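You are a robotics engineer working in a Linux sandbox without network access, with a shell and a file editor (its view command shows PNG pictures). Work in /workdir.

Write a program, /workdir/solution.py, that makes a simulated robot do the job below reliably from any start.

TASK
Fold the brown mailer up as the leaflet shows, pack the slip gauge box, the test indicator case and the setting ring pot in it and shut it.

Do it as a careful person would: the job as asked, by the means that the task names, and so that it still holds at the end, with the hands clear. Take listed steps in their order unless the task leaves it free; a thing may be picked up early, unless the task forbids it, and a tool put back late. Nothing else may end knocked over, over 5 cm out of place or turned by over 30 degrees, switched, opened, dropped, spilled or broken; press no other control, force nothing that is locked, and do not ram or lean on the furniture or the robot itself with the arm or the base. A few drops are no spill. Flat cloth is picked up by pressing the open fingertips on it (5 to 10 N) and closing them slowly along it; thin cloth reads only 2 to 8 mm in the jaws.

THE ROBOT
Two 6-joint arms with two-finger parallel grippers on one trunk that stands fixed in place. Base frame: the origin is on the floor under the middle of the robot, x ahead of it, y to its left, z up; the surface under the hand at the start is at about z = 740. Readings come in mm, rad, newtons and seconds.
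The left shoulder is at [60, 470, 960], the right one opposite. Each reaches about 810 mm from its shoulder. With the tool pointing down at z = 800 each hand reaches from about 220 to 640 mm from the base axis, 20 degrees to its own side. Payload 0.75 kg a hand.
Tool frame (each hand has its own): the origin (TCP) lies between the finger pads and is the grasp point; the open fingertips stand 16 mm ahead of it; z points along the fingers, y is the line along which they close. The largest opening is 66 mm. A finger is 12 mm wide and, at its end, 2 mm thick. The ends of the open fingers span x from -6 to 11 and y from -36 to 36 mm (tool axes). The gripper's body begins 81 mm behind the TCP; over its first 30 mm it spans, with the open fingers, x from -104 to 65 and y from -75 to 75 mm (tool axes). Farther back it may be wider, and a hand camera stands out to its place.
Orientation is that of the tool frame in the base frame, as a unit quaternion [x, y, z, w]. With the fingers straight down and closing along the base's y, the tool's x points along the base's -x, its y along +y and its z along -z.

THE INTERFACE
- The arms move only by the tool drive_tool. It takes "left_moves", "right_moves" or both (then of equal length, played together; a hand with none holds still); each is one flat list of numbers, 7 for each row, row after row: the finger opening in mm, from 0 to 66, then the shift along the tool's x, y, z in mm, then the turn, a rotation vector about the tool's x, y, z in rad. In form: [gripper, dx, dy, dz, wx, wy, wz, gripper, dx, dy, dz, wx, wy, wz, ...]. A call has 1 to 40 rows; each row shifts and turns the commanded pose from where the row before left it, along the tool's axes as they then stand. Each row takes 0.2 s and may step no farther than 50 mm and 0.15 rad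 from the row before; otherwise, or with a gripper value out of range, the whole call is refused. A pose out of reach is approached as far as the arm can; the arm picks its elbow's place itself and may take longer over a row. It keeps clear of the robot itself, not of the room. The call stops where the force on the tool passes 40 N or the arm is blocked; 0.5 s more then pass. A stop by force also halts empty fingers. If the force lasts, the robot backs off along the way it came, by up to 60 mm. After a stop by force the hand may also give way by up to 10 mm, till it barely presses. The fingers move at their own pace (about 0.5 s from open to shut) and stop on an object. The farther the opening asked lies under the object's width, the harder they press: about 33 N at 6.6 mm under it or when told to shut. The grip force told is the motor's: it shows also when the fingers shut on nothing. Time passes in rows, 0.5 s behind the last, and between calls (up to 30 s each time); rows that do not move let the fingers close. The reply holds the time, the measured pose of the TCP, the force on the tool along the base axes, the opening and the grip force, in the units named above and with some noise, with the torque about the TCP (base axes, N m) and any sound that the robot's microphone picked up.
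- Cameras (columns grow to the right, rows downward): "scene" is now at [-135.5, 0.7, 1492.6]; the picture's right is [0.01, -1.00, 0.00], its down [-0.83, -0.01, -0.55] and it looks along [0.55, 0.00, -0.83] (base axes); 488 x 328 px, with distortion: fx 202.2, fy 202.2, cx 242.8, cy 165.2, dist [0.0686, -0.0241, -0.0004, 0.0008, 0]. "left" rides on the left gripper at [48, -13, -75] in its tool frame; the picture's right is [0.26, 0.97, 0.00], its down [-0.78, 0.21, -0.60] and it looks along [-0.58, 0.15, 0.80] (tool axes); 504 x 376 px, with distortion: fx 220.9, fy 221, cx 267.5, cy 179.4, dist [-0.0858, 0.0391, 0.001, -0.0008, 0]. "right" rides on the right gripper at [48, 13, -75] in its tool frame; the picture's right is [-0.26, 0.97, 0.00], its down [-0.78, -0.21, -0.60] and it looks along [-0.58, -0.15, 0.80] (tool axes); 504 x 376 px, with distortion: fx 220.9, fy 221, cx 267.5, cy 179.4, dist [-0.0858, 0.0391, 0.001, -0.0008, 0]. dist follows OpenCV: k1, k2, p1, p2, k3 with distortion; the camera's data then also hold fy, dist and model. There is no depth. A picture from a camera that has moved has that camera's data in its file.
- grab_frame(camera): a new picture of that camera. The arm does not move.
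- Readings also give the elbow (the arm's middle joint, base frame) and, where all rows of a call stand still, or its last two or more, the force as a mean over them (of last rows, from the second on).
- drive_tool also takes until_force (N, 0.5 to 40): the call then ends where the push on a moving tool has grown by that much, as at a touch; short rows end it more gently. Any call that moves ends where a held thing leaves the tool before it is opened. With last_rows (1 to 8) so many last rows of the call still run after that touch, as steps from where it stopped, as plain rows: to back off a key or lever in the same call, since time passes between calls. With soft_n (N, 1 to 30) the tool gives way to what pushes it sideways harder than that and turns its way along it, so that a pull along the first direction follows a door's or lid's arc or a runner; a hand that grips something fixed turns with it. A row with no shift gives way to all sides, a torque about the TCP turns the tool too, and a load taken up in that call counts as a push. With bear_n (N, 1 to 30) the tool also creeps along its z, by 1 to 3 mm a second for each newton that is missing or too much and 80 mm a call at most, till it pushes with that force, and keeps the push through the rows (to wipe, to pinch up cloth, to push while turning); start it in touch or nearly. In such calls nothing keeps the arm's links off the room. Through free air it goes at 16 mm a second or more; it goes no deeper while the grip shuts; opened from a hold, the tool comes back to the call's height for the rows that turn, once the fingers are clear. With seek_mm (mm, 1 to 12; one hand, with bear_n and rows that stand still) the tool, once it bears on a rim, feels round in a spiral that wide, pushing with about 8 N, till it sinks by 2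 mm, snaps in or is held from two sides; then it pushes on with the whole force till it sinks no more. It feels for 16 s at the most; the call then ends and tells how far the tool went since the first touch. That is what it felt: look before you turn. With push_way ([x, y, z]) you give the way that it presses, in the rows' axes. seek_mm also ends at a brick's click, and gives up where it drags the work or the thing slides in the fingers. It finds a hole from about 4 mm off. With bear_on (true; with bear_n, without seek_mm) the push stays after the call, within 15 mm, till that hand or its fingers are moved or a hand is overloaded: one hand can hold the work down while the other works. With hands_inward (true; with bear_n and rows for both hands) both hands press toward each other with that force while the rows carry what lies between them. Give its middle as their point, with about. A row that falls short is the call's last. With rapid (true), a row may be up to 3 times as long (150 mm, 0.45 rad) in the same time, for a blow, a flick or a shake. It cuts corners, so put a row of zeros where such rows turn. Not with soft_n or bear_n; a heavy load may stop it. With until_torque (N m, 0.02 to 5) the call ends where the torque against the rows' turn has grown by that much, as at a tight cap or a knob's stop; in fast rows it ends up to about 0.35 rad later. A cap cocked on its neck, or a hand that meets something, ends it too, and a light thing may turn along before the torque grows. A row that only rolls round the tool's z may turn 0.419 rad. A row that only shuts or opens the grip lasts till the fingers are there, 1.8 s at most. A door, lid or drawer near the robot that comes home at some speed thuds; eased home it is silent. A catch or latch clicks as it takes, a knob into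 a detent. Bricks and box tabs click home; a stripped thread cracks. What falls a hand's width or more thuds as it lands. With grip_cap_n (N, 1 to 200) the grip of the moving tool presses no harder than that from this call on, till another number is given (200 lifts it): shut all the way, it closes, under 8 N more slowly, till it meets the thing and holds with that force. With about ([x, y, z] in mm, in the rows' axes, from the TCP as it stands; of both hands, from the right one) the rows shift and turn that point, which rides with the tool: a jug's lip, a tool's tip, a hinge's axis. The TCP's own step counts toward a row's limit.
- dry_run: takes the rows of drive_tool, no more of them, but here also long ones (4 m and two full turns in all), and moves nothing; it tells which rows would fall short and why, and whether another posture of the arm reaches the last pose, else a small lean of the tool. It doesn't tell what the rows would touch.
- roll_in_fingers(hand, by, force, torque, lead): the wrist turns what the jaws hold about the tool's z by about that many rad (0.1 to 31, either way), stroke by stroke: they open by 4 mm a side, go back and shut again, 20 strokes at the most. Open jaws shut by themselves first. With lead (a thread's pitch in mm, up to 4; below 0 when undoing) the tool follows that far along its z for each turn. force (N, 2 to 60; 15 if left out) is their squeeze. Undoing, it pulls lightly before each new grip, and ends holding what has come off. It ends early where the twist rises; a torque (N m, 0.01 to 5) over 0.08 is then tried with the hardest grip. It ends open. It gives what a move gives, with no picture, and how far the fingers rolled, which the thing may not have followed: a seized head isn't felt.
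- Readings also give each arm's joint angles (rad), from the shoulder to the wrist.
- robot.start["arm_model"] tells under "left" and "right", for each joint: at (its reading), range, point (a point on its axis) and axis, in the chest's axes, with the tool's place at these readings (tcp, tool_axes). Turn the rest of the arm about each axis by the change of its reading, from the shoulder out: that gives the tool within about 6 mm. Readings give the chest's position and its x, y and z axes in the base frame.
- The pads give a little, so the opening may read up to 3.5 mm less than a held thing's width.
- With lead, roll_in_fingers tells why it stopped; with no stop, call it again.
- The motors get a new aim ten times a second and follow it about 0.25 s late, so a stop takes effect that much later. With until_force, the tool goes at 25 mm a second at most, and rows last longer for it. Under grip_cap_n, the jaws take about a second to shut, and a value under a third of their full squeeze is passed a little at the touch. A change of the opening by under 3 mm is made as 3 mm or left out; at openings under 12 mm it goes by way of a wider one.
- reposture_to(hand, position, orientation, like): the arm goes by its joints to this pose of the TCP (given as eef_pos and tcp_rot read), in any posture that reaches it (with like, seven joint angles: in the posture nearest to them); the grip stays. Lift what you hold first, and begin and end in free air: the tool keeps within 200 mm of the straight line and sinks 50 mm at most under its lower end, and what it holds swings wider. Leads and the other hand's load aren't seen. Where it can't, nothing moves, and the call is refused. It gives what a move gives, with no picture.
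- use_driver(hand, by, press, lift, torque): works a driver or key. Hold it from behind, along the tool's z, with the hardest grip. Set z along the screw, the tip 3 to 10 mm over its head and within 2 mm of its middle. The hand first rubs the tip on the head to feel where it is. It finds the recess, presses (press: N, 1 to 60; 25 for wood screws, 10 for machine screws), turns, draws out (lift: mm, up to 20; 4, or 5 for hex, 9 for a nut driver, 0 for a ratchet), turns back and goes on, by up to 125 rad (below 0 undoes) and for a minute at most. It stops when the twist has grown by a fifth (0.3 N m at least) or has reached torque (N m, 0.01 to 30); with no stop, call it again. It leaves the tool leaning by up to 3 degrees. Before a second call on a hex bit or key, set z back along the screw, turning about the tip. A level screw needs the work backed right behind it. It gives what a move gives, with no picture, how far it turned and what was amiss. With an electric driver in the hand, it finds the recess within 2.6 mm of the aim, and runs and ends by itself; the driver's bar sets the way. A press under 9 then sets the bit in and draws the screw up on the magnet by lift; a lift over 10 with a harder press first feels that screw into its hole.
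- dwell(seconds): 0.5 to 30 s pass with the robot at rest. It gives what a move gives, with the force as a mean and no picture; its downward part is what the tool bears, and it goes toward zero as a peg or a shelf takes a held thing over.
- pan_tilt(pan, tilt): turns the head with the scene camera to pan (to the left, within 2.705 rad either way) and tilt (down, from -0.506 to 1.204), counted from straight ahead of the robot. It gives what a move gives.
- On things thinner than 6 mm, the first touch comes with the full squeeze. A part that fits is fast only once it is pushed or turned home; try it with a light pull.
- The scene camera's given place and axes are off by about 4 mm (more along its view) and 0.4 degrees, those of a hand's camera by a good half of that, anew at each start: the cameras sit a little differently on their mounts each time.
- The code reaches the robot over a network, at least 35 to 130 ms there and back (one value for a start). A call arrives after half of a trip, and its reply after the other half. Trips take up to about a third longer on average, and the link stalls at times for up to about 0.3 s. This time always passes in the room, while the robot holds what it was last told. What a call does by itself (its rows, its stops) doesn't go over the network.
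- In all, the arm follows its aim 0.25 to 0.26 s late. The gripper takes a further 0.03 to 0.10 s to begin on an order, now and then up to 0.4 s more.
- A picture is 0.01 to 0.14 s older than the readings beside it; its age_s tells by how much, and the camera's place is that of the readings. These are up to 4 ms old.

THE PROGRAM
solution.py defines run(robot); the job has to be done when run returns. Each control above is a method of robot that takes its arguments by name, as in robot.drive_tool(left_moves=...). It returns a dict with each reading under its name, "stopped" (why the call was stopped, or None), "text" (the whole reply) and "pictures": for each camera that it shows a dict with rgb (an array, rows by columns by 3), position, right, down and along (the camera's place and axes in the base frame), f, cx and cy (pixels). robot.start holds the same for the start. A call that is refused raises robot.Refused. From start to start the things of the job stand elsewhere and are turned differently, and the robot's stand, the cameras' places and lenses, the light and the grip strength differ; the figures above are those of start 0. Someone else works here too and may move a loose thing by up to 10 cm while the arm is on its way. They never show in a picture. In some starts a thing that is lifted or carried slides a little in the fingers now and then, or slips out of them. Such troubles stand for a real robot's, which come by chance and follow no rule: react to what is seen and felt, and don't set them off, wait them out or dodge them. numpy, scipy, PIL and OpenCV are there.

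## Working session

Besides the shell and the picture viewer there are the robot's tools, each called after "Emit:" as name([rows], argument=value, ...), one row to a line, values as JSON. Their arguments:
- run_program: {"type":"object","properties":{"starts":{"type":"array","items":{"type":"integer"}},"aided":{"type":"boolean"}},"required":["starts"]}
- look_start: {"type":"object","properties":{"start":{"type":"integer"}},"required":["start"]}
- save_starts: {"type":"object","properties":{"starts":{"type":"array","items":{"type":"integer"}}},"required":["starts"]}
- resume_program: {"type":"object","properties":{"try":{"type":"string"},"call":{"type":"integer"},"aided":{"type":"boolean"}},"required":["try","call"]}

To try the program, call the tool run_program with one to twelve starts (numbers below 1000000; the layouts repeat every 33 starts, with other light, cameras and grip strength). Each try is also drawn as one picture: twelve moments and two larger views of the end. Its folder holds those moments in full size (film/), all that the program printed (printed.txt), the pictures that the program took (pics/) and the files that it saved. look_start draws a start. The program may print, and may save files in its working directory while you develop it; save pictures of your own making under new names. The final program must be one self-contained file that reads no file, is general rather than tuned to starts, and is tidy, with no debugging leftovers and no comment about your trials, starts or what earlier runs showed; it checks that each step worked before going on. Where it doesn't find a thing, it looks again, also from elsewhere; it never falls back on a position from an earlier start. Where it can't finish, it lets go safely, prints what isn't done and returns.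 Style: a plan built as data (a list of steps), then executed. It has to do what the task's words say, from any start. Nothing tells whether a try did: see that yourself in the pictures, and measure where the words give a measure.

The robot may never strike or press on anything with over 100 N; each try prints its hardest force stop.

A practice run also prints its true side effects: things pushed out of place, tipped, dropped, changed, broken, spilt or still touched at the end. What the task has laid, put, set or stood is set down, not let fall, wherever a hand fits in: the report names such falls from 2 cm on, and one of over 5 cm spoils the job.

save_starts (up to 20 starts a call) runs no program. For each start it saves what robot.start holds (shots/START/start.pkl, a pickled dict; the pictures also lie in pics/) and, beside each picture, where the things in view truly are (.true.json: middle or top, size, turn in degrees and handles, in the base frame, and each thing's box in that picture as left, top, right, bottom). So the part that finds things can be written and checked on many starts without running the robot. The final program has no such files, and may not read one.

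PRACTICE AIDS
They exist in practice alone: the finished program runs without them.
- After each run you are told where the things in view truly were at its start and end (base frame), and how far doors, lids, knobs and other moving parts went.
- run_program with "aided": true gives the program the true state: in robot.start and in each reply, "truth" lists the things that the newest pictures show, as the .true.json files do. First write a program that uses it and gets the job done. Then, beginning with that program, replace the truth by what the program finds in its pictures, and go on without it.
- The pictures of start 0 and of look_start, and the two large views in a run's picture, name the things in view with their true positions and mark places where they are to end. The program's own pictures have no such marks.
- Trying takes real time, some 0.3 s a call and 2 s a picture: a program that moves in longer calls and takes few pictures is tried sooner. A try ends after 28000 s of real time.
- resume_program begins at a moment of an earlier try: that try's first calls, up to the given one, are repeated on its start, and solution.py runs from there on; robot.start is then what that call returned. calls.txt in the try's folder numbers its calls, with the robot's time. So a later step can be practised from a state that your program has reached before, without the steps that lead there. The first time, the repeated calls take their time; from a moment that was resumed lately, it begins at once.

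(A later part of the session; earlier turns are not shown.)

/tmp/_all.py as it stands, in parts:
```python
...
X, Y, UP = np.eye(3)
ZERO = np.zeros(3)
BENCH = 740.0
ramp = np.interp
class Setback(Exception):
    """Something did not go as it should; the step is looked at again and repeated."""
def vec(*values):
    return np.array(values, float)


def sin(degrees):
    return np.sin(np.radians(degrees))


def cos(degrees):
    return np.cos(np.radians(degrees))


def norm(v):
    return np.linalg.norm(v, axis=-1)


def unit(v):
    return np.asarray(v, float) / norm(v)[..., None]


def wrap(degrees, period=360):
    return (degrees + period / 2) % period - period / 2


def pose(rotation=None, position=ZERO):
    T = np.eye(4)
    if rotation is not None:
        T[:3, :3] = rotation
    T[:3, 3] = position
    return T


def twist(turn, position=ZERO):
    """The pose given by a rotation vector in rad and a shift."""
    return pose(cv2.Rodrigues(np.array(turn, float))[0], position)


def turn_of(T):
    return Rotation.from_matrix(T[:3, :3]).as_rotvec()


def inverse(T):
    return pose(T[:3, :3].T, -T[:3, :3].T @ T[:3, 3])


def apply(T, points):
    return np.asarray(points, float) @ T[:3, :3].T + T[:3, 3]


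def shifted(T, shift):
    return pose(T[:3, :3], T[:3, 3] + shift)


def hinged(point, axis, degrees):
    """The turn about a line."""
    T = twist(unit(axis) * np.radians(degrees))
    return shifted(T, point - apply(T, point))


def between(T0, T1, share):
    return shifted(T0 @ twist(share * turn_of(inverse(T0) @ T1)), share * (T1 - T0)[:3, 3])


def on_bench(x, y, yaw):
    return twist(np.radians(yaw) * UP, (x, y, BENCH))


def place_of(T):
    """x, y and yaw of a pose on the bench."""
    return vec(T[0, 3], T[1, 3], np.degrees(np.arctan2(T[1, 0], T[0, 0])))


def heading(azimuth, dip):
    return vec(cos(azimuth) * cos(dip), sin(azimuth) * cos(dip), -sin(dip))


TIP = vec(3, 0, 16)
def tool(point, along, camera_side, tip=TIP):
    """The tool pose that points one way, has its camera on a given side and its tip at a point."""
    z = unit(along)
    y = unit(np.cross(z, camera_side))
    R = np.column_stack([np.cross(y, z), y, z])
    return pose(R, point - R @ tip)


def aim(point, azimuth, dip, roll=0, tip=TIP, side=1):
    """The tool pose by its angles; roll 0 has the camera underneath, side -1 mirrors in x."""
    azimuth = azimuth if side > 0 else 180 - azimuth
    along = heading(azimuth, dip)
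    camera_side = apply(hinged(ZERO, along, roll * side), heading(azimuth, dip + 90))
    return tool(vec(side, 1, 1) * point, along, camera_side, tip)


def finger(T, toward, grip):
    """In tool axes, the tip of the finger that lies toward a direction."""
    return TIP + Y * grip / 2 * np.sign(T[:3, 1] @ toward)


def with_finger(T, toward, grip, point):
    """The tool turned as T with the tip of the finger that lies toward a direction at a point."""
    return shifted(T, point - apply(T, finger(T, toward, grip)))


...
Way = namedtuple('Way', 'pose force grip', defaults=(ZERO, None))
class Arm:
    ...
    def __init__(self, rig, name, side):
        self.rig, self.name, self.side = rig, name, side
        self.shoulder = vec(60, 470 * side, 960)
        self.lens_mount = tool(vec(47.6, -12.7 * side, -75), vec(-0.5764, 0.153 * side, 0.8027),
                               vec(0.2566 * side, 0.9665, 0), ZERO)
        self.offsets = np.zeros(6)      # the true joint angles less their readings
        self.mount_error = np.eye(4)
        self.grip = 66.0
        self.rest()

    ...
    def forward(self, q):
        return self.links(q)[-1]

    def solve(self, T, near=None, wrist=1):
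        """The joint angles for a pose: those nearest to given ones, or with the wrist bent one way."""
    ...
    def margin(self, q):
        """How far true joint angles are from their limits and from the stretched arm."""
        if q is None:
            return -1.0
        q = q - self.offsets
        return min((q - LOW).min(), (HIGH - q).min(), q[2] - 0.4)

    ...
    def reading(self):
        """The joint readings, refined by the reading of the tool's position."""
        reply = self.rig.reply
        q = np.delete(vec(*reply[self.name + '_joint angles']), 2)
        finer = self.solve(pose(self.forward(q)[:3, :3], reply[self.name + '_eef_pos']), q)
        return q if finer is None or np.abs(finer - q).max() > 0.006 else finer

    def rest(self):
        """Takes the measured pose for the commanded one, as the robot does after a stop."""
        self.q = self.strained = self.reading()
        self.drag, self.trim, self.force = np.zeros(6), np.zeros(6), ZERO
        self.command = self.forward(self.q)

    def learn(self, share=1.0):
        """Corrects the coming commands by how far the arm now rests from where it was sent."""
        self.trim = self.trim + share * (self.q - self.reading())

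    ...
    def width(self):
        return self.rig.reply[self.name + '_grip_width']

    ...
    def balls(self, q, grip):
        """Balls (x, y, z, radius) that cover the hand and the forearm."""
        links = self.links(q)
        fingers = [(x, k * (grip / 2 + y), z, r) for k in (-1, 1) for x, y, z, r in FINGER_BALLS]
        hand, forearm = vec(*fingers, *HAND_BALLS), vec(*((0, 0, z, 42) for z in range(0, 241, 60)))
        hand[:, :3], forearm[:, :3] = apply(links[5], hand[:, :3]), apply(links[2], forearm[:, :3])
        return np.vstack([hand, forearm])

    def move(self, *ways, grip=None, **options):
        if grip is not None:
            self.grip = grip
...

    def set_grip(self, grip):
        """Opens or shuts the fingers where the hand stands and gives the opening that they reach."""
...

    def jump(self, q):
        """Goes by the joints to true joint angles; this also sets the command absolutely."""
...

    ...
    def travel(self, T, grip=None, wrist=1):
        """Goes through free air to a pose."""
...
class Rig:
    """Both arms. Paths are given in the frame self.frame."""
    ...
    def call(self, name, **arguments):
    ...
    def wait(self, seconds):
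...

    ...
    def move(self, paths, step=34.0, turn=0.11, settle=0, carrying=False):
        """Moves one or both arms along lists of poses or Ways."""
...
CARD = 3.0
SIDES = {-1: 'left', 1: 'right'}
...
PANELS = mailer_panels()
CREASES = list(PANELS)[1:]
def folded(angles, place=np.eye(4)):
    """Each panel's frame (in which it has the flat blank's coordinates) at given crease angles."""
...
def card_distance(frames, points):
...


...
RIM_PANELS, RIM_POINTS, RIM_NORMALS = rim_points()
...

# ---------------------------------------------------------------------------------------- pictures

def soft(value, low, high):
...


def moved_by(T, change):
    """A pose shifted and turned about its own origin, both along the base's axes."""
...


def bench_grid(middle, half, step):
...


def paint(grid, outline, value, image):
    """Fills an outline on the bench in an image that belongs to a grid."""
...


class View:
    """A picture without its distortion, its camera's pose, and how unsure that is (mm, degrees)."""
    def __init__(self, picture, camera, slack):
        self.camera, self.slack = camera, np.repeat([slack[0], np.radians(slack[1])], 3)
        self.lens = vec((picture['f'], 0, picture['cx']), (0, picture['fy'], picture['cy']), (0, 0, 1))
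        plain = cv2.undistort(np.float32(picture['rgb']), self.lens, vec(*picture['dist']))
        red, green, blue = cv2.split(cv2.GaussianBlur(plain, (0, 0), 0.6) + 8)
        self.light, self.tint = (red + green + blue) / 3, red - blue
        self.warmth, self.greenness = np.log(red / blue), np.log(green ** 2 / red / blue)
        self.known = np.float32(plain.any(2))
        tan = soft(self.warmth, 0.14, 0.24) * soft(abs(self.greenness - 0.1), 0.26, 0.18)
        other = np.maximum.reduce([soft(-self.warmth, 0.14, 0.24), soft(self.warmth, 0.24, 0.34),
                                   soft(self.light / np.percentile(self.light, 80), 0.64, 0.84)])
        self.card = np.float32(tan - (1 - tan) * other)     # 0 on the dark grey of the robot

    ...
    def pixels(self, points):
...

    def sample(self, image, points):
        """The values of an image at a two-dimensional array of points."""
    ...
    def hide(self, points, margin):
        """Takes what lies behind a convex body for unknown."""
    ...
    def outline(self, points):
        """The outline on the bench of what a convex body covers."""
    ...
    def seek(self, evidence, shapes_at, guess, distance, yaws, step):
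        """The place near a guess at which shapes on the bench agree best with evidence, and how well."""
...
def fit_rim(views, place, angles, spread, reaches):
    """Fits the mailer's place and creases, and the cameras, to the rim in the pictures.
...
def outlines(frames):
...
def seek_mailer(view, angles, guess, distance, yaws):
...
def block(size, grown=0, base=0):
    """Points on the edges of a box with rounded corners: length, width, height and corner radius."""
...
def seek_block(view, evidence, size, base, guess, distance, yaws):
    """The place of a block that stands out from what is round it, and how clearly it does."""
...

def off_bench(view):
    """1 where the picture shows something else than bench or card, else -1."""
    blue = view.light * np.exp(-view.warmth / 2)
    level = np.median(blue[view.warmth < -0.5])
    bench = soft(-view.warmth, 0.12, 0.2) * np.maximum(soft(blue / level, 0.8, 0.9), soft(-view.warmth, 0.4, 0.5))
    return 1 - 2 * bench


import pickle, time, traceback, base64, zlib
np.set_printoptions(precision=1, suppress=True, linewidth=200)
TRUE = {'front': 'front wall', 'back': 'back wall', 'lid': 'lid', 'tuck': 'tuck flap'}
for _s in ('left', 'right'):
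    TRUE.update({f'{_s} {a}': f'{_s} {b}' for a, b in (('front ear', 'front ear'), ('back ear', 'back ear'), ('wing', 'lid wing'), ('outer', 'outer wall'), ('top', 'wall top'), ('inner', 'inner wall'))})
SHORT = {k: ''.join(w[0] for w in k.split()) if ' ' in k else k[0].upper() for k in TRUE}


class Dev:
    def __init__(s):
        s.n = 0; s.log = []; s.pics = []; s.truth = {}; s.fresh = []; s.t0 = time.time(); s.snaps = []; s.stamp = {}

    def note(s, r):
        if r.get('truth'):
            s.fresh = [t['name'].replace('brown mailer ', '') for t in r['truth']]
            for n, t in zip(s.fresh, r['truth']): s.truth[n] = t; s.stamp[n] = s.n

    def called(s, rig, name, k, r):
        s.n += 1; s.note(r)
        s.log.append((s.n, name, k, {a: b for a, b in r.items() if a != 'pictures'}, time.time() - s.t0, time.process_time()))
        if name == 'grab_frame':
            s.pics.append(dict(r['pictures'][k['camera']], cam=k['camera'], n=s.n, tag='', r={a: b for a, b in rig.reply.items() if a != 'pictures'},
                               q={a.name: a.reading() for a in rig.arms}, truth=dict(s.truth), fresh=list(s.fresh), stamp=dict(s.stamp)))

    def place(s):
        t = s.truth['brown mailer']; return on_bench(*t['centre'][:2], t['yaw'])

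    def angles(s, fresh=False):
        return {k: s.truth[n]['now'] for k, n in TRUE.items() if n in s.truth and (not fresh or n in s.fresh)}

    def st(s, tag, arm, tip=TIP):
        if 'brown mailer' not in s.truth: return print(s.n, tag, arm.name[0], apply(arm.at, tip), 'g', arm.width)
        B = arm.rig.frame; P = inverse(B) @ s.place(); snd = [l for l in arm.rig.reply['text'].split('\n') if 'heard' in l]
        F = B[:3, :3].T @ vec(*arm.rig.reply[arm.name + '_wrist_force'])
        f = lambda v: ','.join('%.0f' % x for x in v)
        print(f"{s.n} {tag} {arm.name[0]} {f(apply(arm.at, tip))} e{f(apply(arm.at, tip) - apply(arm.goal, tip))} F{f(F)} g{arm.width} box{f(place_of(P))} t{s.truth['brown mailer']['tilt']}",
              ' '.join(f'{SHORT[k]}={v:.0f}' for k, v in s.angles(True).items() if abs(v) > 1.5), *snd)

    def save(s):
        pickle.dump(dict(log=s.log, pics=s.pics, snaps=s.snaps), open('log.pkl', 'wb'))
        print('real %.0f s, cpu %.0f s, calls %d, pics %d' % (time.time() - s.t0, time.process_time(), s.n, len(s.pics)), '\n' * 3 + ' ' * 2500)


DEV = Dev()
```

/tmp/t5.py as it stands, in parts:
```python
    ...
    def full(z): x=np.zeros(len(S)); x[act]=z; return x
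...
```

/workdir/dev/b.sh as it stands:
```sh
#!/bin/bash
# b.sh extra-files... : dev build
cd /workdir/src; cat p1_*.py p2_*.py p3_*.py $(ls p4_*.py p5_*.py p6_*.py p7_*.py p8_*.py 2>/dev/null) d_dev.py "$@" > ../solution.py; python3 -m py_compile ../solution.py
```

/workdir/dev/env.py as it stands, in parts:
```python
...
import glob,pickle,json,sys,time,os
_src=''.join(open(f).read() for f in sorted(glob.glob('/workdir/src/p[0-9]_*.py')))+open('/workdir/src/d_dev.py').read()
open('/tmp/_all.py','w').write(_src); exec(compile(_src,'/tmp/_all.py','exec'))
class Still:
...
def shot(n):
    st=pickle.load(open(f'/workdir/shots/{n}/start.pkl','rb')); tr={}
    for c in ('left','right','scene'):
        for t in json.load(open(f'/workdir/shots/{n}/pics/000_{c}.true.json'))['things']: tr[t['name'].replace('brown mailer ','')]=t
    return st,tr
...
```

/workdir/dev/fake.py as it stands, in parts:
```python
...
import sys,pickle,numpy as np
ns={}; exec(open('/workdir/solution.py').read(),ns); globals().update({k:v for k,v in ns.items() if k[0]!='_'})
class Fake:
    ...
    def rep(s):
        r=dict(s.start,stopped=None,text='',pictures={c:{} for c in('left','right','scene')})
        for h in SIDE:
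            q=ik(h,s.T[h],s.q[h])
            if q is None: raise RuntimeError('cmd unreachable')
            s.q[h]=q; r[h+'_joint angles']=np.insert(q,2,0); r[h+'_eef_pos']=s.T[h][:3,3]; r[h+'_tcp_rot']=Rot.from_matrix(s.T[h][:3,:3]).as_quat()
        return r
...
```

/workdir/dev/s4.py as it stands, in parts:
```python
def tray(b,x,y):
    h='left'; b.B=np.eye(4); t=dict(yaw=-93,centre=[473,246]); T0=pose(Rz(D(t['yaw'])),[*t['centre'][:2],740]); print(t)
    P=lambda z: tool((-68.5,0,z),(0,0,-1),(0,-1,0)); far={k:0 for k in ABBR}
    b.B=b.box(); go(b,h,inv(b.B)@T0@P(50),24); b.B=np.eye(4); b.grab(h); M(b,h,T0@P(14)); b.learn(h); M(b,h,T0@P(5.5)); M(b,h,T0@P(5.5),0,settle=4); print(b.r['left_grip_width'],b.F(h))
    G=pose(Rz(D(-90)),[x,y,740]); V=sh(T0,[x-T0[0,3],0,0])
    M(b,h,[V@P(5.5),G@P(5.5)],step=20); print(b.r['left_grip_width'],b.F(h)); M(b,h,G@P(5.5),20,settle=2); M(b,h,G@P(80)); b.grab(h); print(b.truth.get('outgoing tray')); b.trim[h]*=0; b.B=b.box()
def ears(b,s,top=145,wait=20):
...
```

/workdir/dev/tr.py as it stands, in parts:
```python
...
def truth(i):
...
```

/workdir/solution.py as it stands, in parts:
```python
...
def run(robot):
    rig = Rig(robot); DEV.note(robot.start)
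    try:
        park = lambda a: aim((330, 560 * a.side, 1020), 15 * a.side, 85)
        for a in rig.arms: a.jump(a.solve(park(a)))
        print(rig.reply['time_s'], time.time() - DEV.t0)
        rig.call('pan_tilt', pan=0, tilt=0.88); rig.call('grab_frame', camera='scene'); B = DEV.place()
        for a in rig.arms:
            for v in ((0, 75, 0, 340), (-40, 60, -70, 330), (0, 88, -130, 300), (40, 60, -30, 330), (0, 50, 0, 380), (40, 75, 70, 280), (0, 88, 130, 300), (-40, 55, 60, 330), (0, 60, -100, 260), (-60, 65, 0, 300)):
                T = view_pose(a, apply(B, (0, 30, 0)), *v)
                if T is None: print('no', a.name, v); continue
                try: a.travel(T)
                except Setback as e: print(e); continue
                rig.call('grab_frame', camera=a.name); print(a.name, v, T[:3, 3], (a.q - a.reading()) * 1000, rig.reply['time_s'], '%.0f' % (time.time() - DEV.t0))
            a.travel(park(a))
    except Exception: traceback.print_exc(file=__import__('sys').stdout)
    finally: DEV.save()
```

View /tmp/m.png

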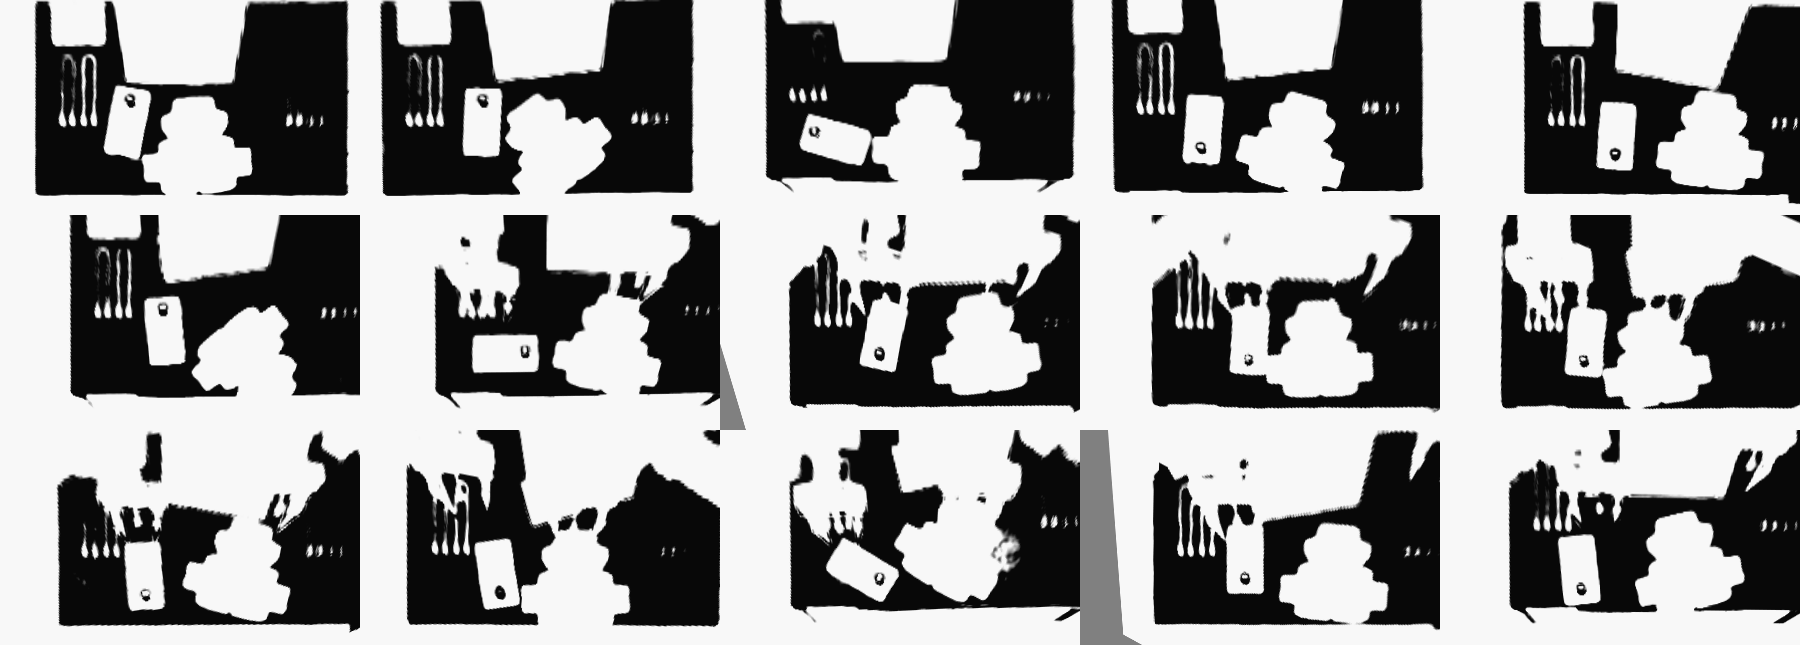

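```bash
cd /workdir; python3 - <<'EOF'
s=open('/workdir/src/p4_vision.py').read()
s=s.replace('''        self.lens = vec((picture['f'], 0, picture['cx']), (0, picture['fy'], picture['cy']), (0, 0, 1))
''','''        self.lens = vec((picture['f'], 0, picture['cx'] - 0.5), (0, picture['fy'], picture['cy'] - 0.5),
                        (0, 0, 1))
''')
a=s.index("def off_bench")
s=s[:a]+'''def off_bench(view):
    """1 where the picture shows something that is neither bench nor card, else -1."""
    blue = view.light * np.exp(-view.warmth / 2)
    bright = soft(blue / np.median(blue[view.warmth < -0.4]), 0.8, 0.9)
    bench = soft(-view.warmth, 0.12, 0.2) * np.maximum(bright, soft(-view.warmth, 0.4, 0.5))
    return 1 - 2 * np.maximum(bench, view.card)


def camera_of(picture):
    axes = np.column_stack([picture[name] for name in ('right', 'down', 'along')])
    return pose(Rotation.from_matrix(axes).as_matrix(), picture['position'])


def cover(views, frames):
    """How much more card than other things the mailer would cover in the pictures, in square mm."""
    total, shapes = 0, outlines(frames)
    for view in views:
        mask = np.zeros(view.card.shape, np.float32)
        for shape in shapes:
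            cv2.fillPoly(mask, [np.int32(np.clip(view.pixels(shape), -2000, 2000) * 16)], 1, shift=4)
        total += np.vdot(mask, view.card) * norm(view.eye - frames['base'][:3, 3]) / view.lens[0, 0]
    return total
'''
open('/workdir/src/p4_vision.py','w').write(s)
s=open('/workdir/src/p2_arms.py').read()
s=s.replace('''                               vec(0.2566 * side, 0.9665, 0), ZERO)''','''                               vec(0.2566 * side, 0.9665, 0), ZERO) @ twist(-0.0015 * X)''')
s=s.replace("vec(47.6, -12.7 * side, -75)","vec(47.7, -12.7 * side, -75)")
open('/workdir/src/p2_arms.py','w').write(s)
EOF
cat > src/p5_job.py <<'EOF'


# ---------------------------------------------------------------------------- what the robot knows

TRAY = (260, 140, 14, 12)
TRAY_FLOOR = 4
LEAFLET_WIDTH, LEAFLET_HEIGHT = 420, 270
FINGER_HULL = vec(*((x, y, z) for xs, ys, z in (((-2, 8), (0, 2), 16), ((-22, 17), (0, 22), -32),
                                                ((-31, 21), (0, 27), -55)) for x in xs for y in ys))
MAP = bench_grid((500, 0), 900, 4)
# Each: the swing from the shoulder's line, the tool's dip and roll, and the camera's distance.
SURVEY_VIEWS = ((0, 75, 0, 340), (-40, 60, -70, 330), (0, 88, -130, 300), (40, 60, -30, 330),
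                (40, 75, 70, 280), (0, 88, 130, 300), (-40, 55, 60, 330), (-60, 65, 0, 300))
LOOK_VIEWS = ((-20, 62, 0, 330), (10, 75, 0, 350), (-40, 65, 0, 300))
ARM_SPREAD = np.r_[np.radians([0.8, 0.5, 0.5, 2.3, 1.6, 2.8]), np.full(3, 1.8), np.radians(np.full(3, 0.25))]
Sighting = namedtuple('Sighting', 'arm joints round camera weights')


def viewpoint(arm, target, swing, dip, roll, distance):
    """A pose from which the hand's camera sees a point past the fingers, or None."""
    way = target - arm.shoulder
    for less in range(0, 50, 5):
        T = aim(ZERO, np.degrees(np.arctan2(way[1], way[0])) + swing * arm.side * (1 - less / 60),
                dip - less, roll * arm.side)
        ray = T[:3, :3] @ unit(vec(-0.245, 0.06 * arm.side, 0.966))
        T = shifted(T, target - distance * ray - apply(T, arm.lens_mount[:3, 3]))
        q = arm.solve(T)
        if arm.margin(q) > 0.1 and q[2] > 0.75 and T[2, 3] > BENCH + 110 and q[4] > 0.25:
            return T
    return None


def on_map(image, points):
    cells = (points[..., :2] - MAP[0, 0, :2]) / 4
    return ndimage.map_coordinates(image, np.moveaxis(cells, -1, 0), order=1, mode='nearest')


def distance_map(taken):
    return 4 * (ndimage.distance_transform_edt(~taken) - ndimage.distance_transform_edt(taken))


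def footprint(shapes):
    image = np.zeros(MAP.shape[:2], np.uint8)
    for shape in shapes:
        paint(MAP, shape, 1, image)
    return image > 0


class Job:
    """The robot with what it knows of the bench and the things on it."""

    def __init__(self, robot):
        self.rig = Rig(robot)
        self.left, self.right = self.arms = self.rig.arms
        self.angles = dict.fromkeys(CREASES, 0.0)
        self.creased = set()            # the creases that have been worked on
        self.head_error = np.zeros(6)
        self.sightings, self.rounds = [], []
        self.leaflet = self.tray = self.tray_home = self.tray_away = None
        self.clutter = self.support = None      # maps of the distance from things and from the bench's edge
        self.notes = set()              # what was felt or heard to be done
        self.attempt = 0

    @property
    def place(self):
        return place_of(self.rig.frame)

    @place.setter
    def place(self, place):
        self.rig.frame = on_bench(*place)

    def local(self, T):
        return inverse(self.rig.frame) @ T

    def frames(self, **angles):
        return folded({**self.angles, **angles})

    def mailer_distance(self, points):
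        return card_distance(folded(self.angles, self.rig.frame), points)

    def leaflet_distance(self, points):
        p = apply(inverse(on_bench(*self.leaflet)), points)
        p[..., 0] -= 0.2 * np.clip(p[..., 2], 0, LEAFLET_HEIGHT)
        return norm(p - np.clip(p, (0, -LEAFLET_WIDTH / 2, 0), (200, LEAFLET_WIDTH / 2, LEAFLET_HEIGHT)))

    def depth(self, y):
        """How far ahead the leaflet's foot is at a given y."""
        return self.leaflet[0] - (y - self.leaflet[1]) * np.tan(np.radians(self.leaflet[2]))

    def view(self, arm=None):
        """A new picture from a hand's camera, or else from the head's."""
        name = arm.name if arm else 'scene'
        picture = self.rig.call('grab_frame', camera=name)['pictures'][name]
        if not arm:
            return View(picture, moved_by(camera_of(picture), self.head_error), (2, 0.2))
        joints = arm.solve(camera_of(picture) @ inverse(arm.lens_mount), arm.q)
        joints = arm.reading() if joints is None else joints
        hand = arm.forward(joints + arm.offsets)
        view = View(picture, hand @ arm.lens_mount @ arm.mount_error, (0.8, 0.2))
        view.joints = joints
        for k in (-1, 1):
            view.hide(apply(hand, (FINGER_HULL + Y * arm.width / 2) * (1, k, 1)), 5)
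        return view

    def survey(self):
        """Finds the blank, the tray, the leaflet and the free part of the bench from the head."""
        for arm in self.arms:
            arm.jump(arm.solve(aim((330, 560 * arm.side, 1020), 15 * arm.side, 85)))
        pan, tilt = ((0, 0.88), (-0.2, 0.98), (0.2, 0.8))[self.attempt % 3]
        self.rig.call('pan_tilt', pan=pan, tilt=tilt)
        self.rig.wait(1)
        view = self.view()
        place, _ = seek_mailer(view, {}, vec(420, -150), 350, range(-180, 180, 6))
        blank = fit_rim([view], place, {}, np.r_[20, 20, 10, np.zeros(len(CREASES))], (4, 3, 2, 2))
        other = off_bench(view)
        tray, clearness = seek_block(view, other, TRAY, 0, vec(400, 150), 260, range(0, 180, 8))
        if blank.shares[0] < 0.6 or clearness < 0.5:
            raise Setback('the blank or the tray is not in sight')

        def foot(place):
            strip = vec((0, -1, 0), (1, -1, 0), (1, 1, 0), (0, 1, 0))
            return [(apply(place, strip * (130, LEAFLET_WIDTH / 2 + 35, 0) - 30 * X), -1),
                    (apply(place, strip * (100, LEAFLET_WIDTH / 2, 0)), 1)]
        self.leaflet, _ = view.seek(other, foot, vec(720, -100), 300, range(-30, 31, 2), 5)
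        blue = view.sample(np.float32(view.warmth < -0.4), MAP) > 0.5
        parts, _ = ndimage.label(ndimage.binary_opening(blue, iterations=4))
        surface = MAP[parts == np.bincount(parts[parts > 0]).argmax()]
        self.support = distance_map(~footprint([cv2.convexHull(np.float32(surface[:, :2]))[:, 0]]))
        loose = footprint([*outlines(folded({}, on_bench(*blank.place))),
                           view.outline(apply(on_bench(*tray), block(TRAY)))])
        glare = (view.light > np.percentile(view.light, 70)) & (view.warmth < 0.05)
        things = (view.sample(np.float32(other * ~glare), MAP) > 0) & (self.support > 10)
        things = things & (distance_map(loose) > 16) | (self.leaflet_distance(MAP) == 0)
        self.clutter = distance_map(np.maximum.accumulate(things))
        self.place, self.tray, self.tray_home = blank.place, tray, tray
        self.rig.obstacles = [self.mailer_distance, self.leaflet_distance]

    def calibrate(self):
        """Shows the flat blank to both hands' cameras from many sides, and sets the arms right by it."""
        found = []
        for arm in self.arms:
            for option in SURVEY_VIEWS:
                T = viewpoint(arm, apply(self.rig.frame, 30 * Y), *option)
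                try:
                    if T is None:
                        continue
                    arm.travel(self.local(T), 66)
                except Setback:
                    continue
                self.rig.wait(0.5)
                view = self.view(arm)
                view.slack = np.repeat([15, 0.045], 3)
                fit = fit_rim([view], self.place, {}, np.zeros(3 + len(CREASES)), (28, 20, 14, 9, 6, 4, 3, 3))
                if fit.shares[0] > 0.55 and fit.count > 70:
                    noise = np.linalg.inv(fit.information[-6:, -6:]) / 4 + np.diag(np.repeat([0.3, 0.0014], 3) ** 2)
                    weights = np.linalg.cholesky(np.linalg.inv(noise)).T
                    found.append(Sighting(arm, view.joints, len(self.rounds), fit.cameras[0], weights))
                DEV.say('cal', arm.name, option, '%.2f' % fit.shares[0], fit.count)  #dev
            self.withdraw(arm)
        if len(found) < 7:
            raise Setback('the blank is hardly seen from the hands')
        self.sightings += found
        self.rounds.append(self.place)
        self.adjust()
        view = self.view()
        view.camera, view.slack = moved_by(view.camera, -self.head_error), np.repeat([6, 0.008], 3)
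        better = fit_rim([view], self.place, {}, np.zeros(3 + len(CREASES)), (6, 4, 3, 2, 2)).cameras[0]
        self.head_error = np.r_[(better - view.camera)[:3, 3], turn_of(better @ inverse(view.camera))]

    def adjust(self):
        """Finds the joint offsets and camera mounts that agree best with all sightings."""
        spread = np.r_[ARM_SPREAD, ARM_SPREAD, np.tile([10, 10, 1], len(self.rounds))]

        def errors(guess):
            values = guess * spread
            for arm, own in zip(self.arms, values[:24].reshape(2, 12)):
                arm.offsets, arm.mount_error = own[:6], twist(own[9:], own[6:9])
            places = self.rounds + values[24:].reshape(-1, 3)
            self.place, result = places[-1], [guess]
            for arm, joints, index, seen, weights in self.sightings:
                camera = (on_bench(*self.rounds[index]) @ inverse(on_bench(*places[index]))
                          @ arm.forward(joints + arm.offsets) @ arm.lens_mount @ arm.mount_error)
                result.append(weights @ np.r_[(camera - seen)[:3, 3], turn_of(camera @ inverse(seen))])
            return np.concatenate(result)
        plain = optimize.least_squares(errors, np.zeros(len(spread)), method='lm', max_nfev=150).x
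        errors(optimize.least_squares(errors, plain, loss='soft_l1', f_scale=2, max_nfev=6).x)
        DEV.say('adjust', 'n %d rms %.2f' % (len(self.sightings), errors(plain)[len(spread):].std()), *(np.degrees(a.offsets) for a in self.arms), self.place - place_of(DEV.place()), loud=True)  #dev

    def withdraw(self, arm, variant=0):
        """Takes a hand to where its camera sees the mailer from its own side."""
        target = apply(self.rig.frame, (0, 20, 30))
        for option in LOOK_VIEWS[variant:] + LOOK_VIEWS[:variant]:
            for point in (target, (target + vec(400, 100 * arm.side, 770)) / 2):
                T = viewpoint(arm, point, *option)
                if T is not None and T[1, 3] * arm.side > -130:
                    return arm.travel(self.local(T), 66)
        arm.travel(self.local(aim((330, 250 * arm.side, 1000), -40 * arm.side, 70)), 66)

    def look(self, creases=()):
        """Finds the mailer's place and crease angles anew; the given creases may be at any angle."""
        self.creased.update(creases)
        for variant in range(len(LOOK_VIEWS)):
            for arm in sorted(self.arms, key=lambda arm: -(self.rig.frame @ arm.goal)[2, 3]):
                self.withdraw(arm, variant)
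            self.rig.wait(0.5)
            views = [self.view(), *map(self.view, self.arms)]
            if self.track(views, creases):
                return views
        raise Setback('the mailer cannot be made out')

    def track(self, views, creases):
        DEV.before(self, views, creases, 'look')  #dev
        spread = np.r_[10, 10, 3, [5 if name in self.creased else 0.3 for name in CREASES]]
        fit = fit_rim(views, self.place, self.angles, spread, (12, 8, 5, 3, 3))
        self.place = fit.place
        DEV.after(self, fit)  #dev
        return True

    def glance(self, arm, **angles):
        """Makes sure from close by that the mailer still lies where it did."""
        view = self.view(arm)
        DEV.glance(self, view, angles)  #dev
EOF
cat > src/p6_fold.py <<'EOF'


# ------------------------------------------------------------------------- making room on the bench

def near(place, other, distance, turn):
    return norm((place - other)[:2]) < distance and abs(wrap(place[2] - other[2])) < turn


def slide_path(clearance, points, start, goal):
    """Places along which a flat thing can be slid to a goal with the most room round it."""
    goal = vec(*goal[:2], start[2] + wrap(goal[2] - start[2]))

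    def cost(path):
        places = np.vstack([np.linspace(a, b, 7)[1:] for a, b in zip(path, path[1:])])
        room = on_map(clearance, vec(*(apply(on_bench(*place), points) for place in places))).min(1)
        return (np.maximum(30 - room, 0) ** 2).sum() + norm(np.diff(path, axis=0)).sum()
    middles = (vec(x, y, yaw) for yaw in (start[2], goal[2])
               for x in np.linspace(min(start[0], goal[0]) - 40, max(start[0], goal[0]), 6)
               for y in np.linspace(start[1], goal[1], 5))
    return min(([start, middle, goal] for middle in middles), key=cost)


def tray_parking(job):
    """The place at the bench's front left where the tray is least in the way."""
    yaw, rim = 90 * round(job.tray[2] / 90), block(TRAY)

    def cost(place):
        points = apply(on_bench(*place), rim)
        return (10 * max(0, 30 - on_map(job.clutter, points).min())
                + 10 * max(0, -25 - on_map(job.support, points).min())
                + max(0, 290 - points[:, 1].min()) + 0.1 * place[1] + 0.3 * abs(place[0] - 390))
    return min((vec(x, y, yaw) for x in range(290, 440, 5) for y in range(240, 460, 5)), key=cost)


def find_tray(job, view, distance):
    place, clearness = seek_block(view, off_bench(view), TRAY, 0, job.tray, distance,
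                                  job.tray[2] + np.arange(-40, 41, 5))
    DEV.say('tray', place, '%.2f' % clearness, DEV.truth.get('outgoing tray', {}).get('centre'), loud=True)  #dev
    if clearness < 0.4:
        raise Setback('the tray is not in sight')
    job.tray = place


def slide_tray(job, goal):
    """Drags the tray by its rim."""
    arm = job.left
    mailer = distance_map(footprint(outlines(folded(job.angles, job.rig.frame))))
    path = slide_path(np.minimum(job.clutter, mailer + 20), block(TRAY), job.tray, goal)

    def grip(place, height, edge, facing):
        T = tool(vec(0, edge * (TRAY[1] / 2 - 1.5), height), -UP, facing * X)
        return job.local(on_bench(*place) @ T)

    def ease(choice):
        poses = [job.rig.frame @ grip(place, height, *choice) for place in path for height in (5, 60)]
        joints = [arm.solve(T) for T in poses]
        if min(map(arm.margin, joints)) < 0.05 or np.abs(np.diff(joints, axis=0)).max() > 2.5:
            return -np.inf
        return min(job.rig.room(arm.balls(q, 30)[8:], vec((0, 0, 0, 0))) for q in joints)
    choice = max(itertools.product((-1, 1), repeat=2), key=ease)
    arm.travel(grip(job.tray, 50, *choice), 28)
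    job.view(arm)  #dev
    arm.move(grip(job.tray, 18, *choice))
    arm.learn()
    arm.move(grip(job.tray, 5.5, *choice), step=8)
    width = arm.set_grip(0)
    DEV.st('rim', arm)  #dev
    if not 0.5 < width < 8:
        raise Setback("the tray's rim is not between the fingers")
    arm.move(*(grip(place, 5.5, *choice) for a, b in zip(path, path[1:]) for place in np.linspace(a, b, 4)[1:]),
             step=15, turn=0.06)
    job.tray = path[-1]
    DEV.st('slid', arm)  #dev
    arm.set_grip(20)
    arm.move(grip(job.tray, 80, *choice))


def look_at_tray(job):
    job.left.travel(job.local(aim((330, 600, 1020), 15, 85)), 66)
    find_tray(job, job.view(), 200)


def park_tray(job):
    look_at_tray(job)
    job.tray_away = tray_parking(job)
    slide_tray(job, job.tray_away)
    look_at_tray(job)


def flat_site(job):
    depth = job.depth(-300)
    return vec(ramp(depth, (620, 720), (390, 415)), -45, ramp(depth, (620, 720), (-165, -150)))


def drag_poses(job, arm, point, places):
    """The poses of a fingertip that stays on one point of the blank, or None if it cannot."""
    spots = [apply(on_bench(*place), point) for place in places]
    for dip, swing in ((62, -30), (62, -10), (75, -20), (50, -30), (42, -25)):
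        way = spots[len(spots) // 2] - arm.shoulder
        poses = [aim(spot, np.degrees(np.arctan2(way[1], way[0])) + swing * arm.side, dip) for spot in spots]
        joints = [arm.solve(T) for T in (shifted(poses[0], 50 * UP), *poses, shifted(poses[-1], 50 * UP))]
        if min(map(arm.margin, joints)) > 0.15 and np.abs(np.diff(joints, axis=0)).max() < 0.7:
            if job.rig.room(vec(*(arm.balls(q, 0)[8:] for q in joints)), vec((0, 0, 0, 0))).min() > 8:
                return [job.local(T) for T in poses]
    return None


def drag_blank(job):
    """Slides and turns the flat blank a stretch toward its site, under two fingertips."""
    rim = RIM_POINTS[::4]
    tray = distance_map(footprint([apply(on_bench(*job.tray), block(TRAY)[:16])]))
    start, middle, goal = slide_path(np.minimum(job.clutter, tray), rim, job.place, flat_site(job))
    stretch = np.vstack([np.linspace(start, middle, 5)[:-1], np.linspace(middle, goal, 7)])
    points = [vec(x, y, CARD) for x, y in ((0, 240), (0, -80), (0, 160), (0, 0))]
    points += [vec(s * x, y, CARD) for s in SIDES for x, y in ((185, 0), (130, 0), (115, -80), (115, 80), (100, 175))]
    for count in range(len(stretch), 1, -1):
        places = stretch[:count]
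        left, right = ([poses for point in points if (poses := drag_poses(job, arm, point, places))]
                       for arm in job.arms)

        def gap(pair):
            return min((job.rig.frame @ a - job.rig.frame @ b)[1, 3] for a, b in zip(*pair))
        pair = max(itertools.product(left, right), key=gap, default=None)
        if pair and gap(pair) > 170:
            paths = dict(zip(job.arms, pair))
            break
    else:
        places = np.linspace(start, vec(*goal[:2], start[2]), 7)[:4]
        paths = next(({arm: poses} for arm in job.arms if (poses := drag_poses(job, arm, points[3] + 50 * Y, places))), None)
        if paths is None:
            raise Setback('the blank is out of reach')
    for arm, poses in paths.items():
        arm.travel(shifted(poses[0], 50 * UP), 0)
    job.glance(job.right)
    force = 8
    job.rig.move({arm: [shifted(poses[0], 8 * UP)] for arm, poses in paths.items()})
    job.rig.move({arm: [poses[0], Way(poses[0], -force * UP)] for arm, poses in paths.items()}, step=4)
    job.rig.move({arm: [Way(b, force * (0.45 * unit((b - a)[:3, 3] + 1e-3 * UP) - UP))
                        for a, b in zip(poses, poses[1:])] + [Way(poses[-1], -force * UP)]
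                  for arm, poses in paths.items()}, step=12)
    DEV.st('dragged', job.right)  #dev
    job.rig.move({arm: [poses[-1], shifted(poses[-1], 50 * UP)] for arm, poses in paths.items()})
    job.place = places[-1]


# ------------------------------------------------------------------------------ folding up the box

SETTING_TIME = 8


def press(arm, T, force):
    """Sets the fingertips down at a pose and bears on them."""
    arm.move(shifted(T, 8 * UP))
    arm.move(T, Way(T, -force * UP), step=4)


def lift_off(arm, height=60):
    arm.move(arm.goal, shifted(arm.goal, height * UP))


def pinch(arm, what):
    if not 0.7 < arm.set_grip(0) < 4.5:
        raise Setback(f'{what} is not between the fingers')


def lift_front_edge(arm):
    """Lifts the blank's front edge by the friction of one fingertip, till the back crease gives."""
    hinge, radius, grip, top = vec(24, 56.5, 0), 166, 30, 72

    def edge(angle, r, lift=0):
        T = aim(ZERO, 90, ramp(angle, (8, top), (85, 64)), -90)
        return with_finger(T, -Y, grip, hinge + r * heading(270, -angle) + lift * UP)

    def force(angle):
        return (-ramp(angle, (25, 60), (10, 6)) * heading(270, -angle)
                + ramp(angle, (0, 15, 25), (0, 2.3, 1.8)) * heading(270, -angle - 90))
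    arm.move(edge(0, radius + 9, 20), edge(0, radius + 5, 5), grip=grip, step=25)
    arm.learn()
    arm.move(edge(0, radius + 4), Way(edge(0, radius + 4), -3 * UP), Way(edge(0, radius), force(0) - 4 * UP),
             step=3)
    DEV.st('edge', arm, finger(edge(0, 0), -Y, grip))  #dev
    hinge = hinge + (arm.at - edge(0, radius))[:3, 3]
    arm.move(*(Way(edge(a, radius - a / top), force(a)) for a in np.r_[0, 2, np.linspace(6.5, top, 11)]), step=40)
    DEV.st('top', arm, finger(edge(0, 0), -Y, grip))  #dev
    arm.move(*(Way(edge(a, radius + 0.3 * max(0, 32 - a)), force(a) * soft(a, 32, 52))
               for a in np.linspace(top - 6, 22, 8)), edge(22, radius + 25))


def open_up(job):
    """Breaks the back and front creases, so that fingers can get behind those walls."""
    arm, holder = job.left, job.right
    hold = aim((10, 85, CARD), 240, 48)

    def seesaw(back, front):
        frames = folded({'back': back, 'front': front})
        return {name: inverse(frames['back']) @ frame for name, frame in frames.items()}

    def front_grip(back, slope, r=23):
        return seesaw(back, slope - back)['front'] @ aim((45 - (r - 23) * 0.47, -56.5 - r, 1.5), 65, 0, -90)

    def raised():
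        views = [job.view(), job.view(arm)]
        DEV.before(job, views, ['back'], 'seesaw')  #dev
        scores = {a: cover(views, {n: job.rig.frame @ T for n, T in seesaw(a, job.angles['front']).items()})
                  for a in range(0, 60, 2)}
        DEV.say('seesaw', max(scores, key=scores.get), DEV.angles().get('back'), loud=True)  #dev
        return DEV.angles()['back']  #dev
        return max(scores, key=scores.get)
    holder.travel(shifted(hold, 70 * UP), 0)
    arm.travel(aim((24, -150, 110), 90, 85, -90), 30)
    job.glance(arm)
    press(holder, hold, 20)
    DEV.st('hold', holder)  #dev
    if job.angles['back'] < 14:
        lift_front_edge(arm)
    back = raised()
    if back < 12:
        raise Setback('the front edge has slipped off the finger')
    slope = max(back + max(8, job.angles['front']), 32)
    arm.move(front_grip(back, slope, 75), front_grip(back, slope), grip=36)
    pinch(arm, 'the front wall')
    DEV.st('pinch', arm)  #dev
    lift_off(holder, 50)
    holder.move(aim((120, 130, 150), 240, 48))
    arm.move(*(front_grip(back * share, max(slope, s)) for share, s in ((0.7, 40), (0.3, 50), (0, 60), (0, 75), (0, 90))))
    DEV.st('bent', arm)  #dev
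    arm.move(front_grip(0, 70), front_grip(0, 50))
    arm.set_grip(25)
    arm.move(front_grip(0, 50, 100))
    job.angles.update(back=back, front=48)


def raise_back(job):
    """Folds the back wall far over the base, so that it springs back to upright."""
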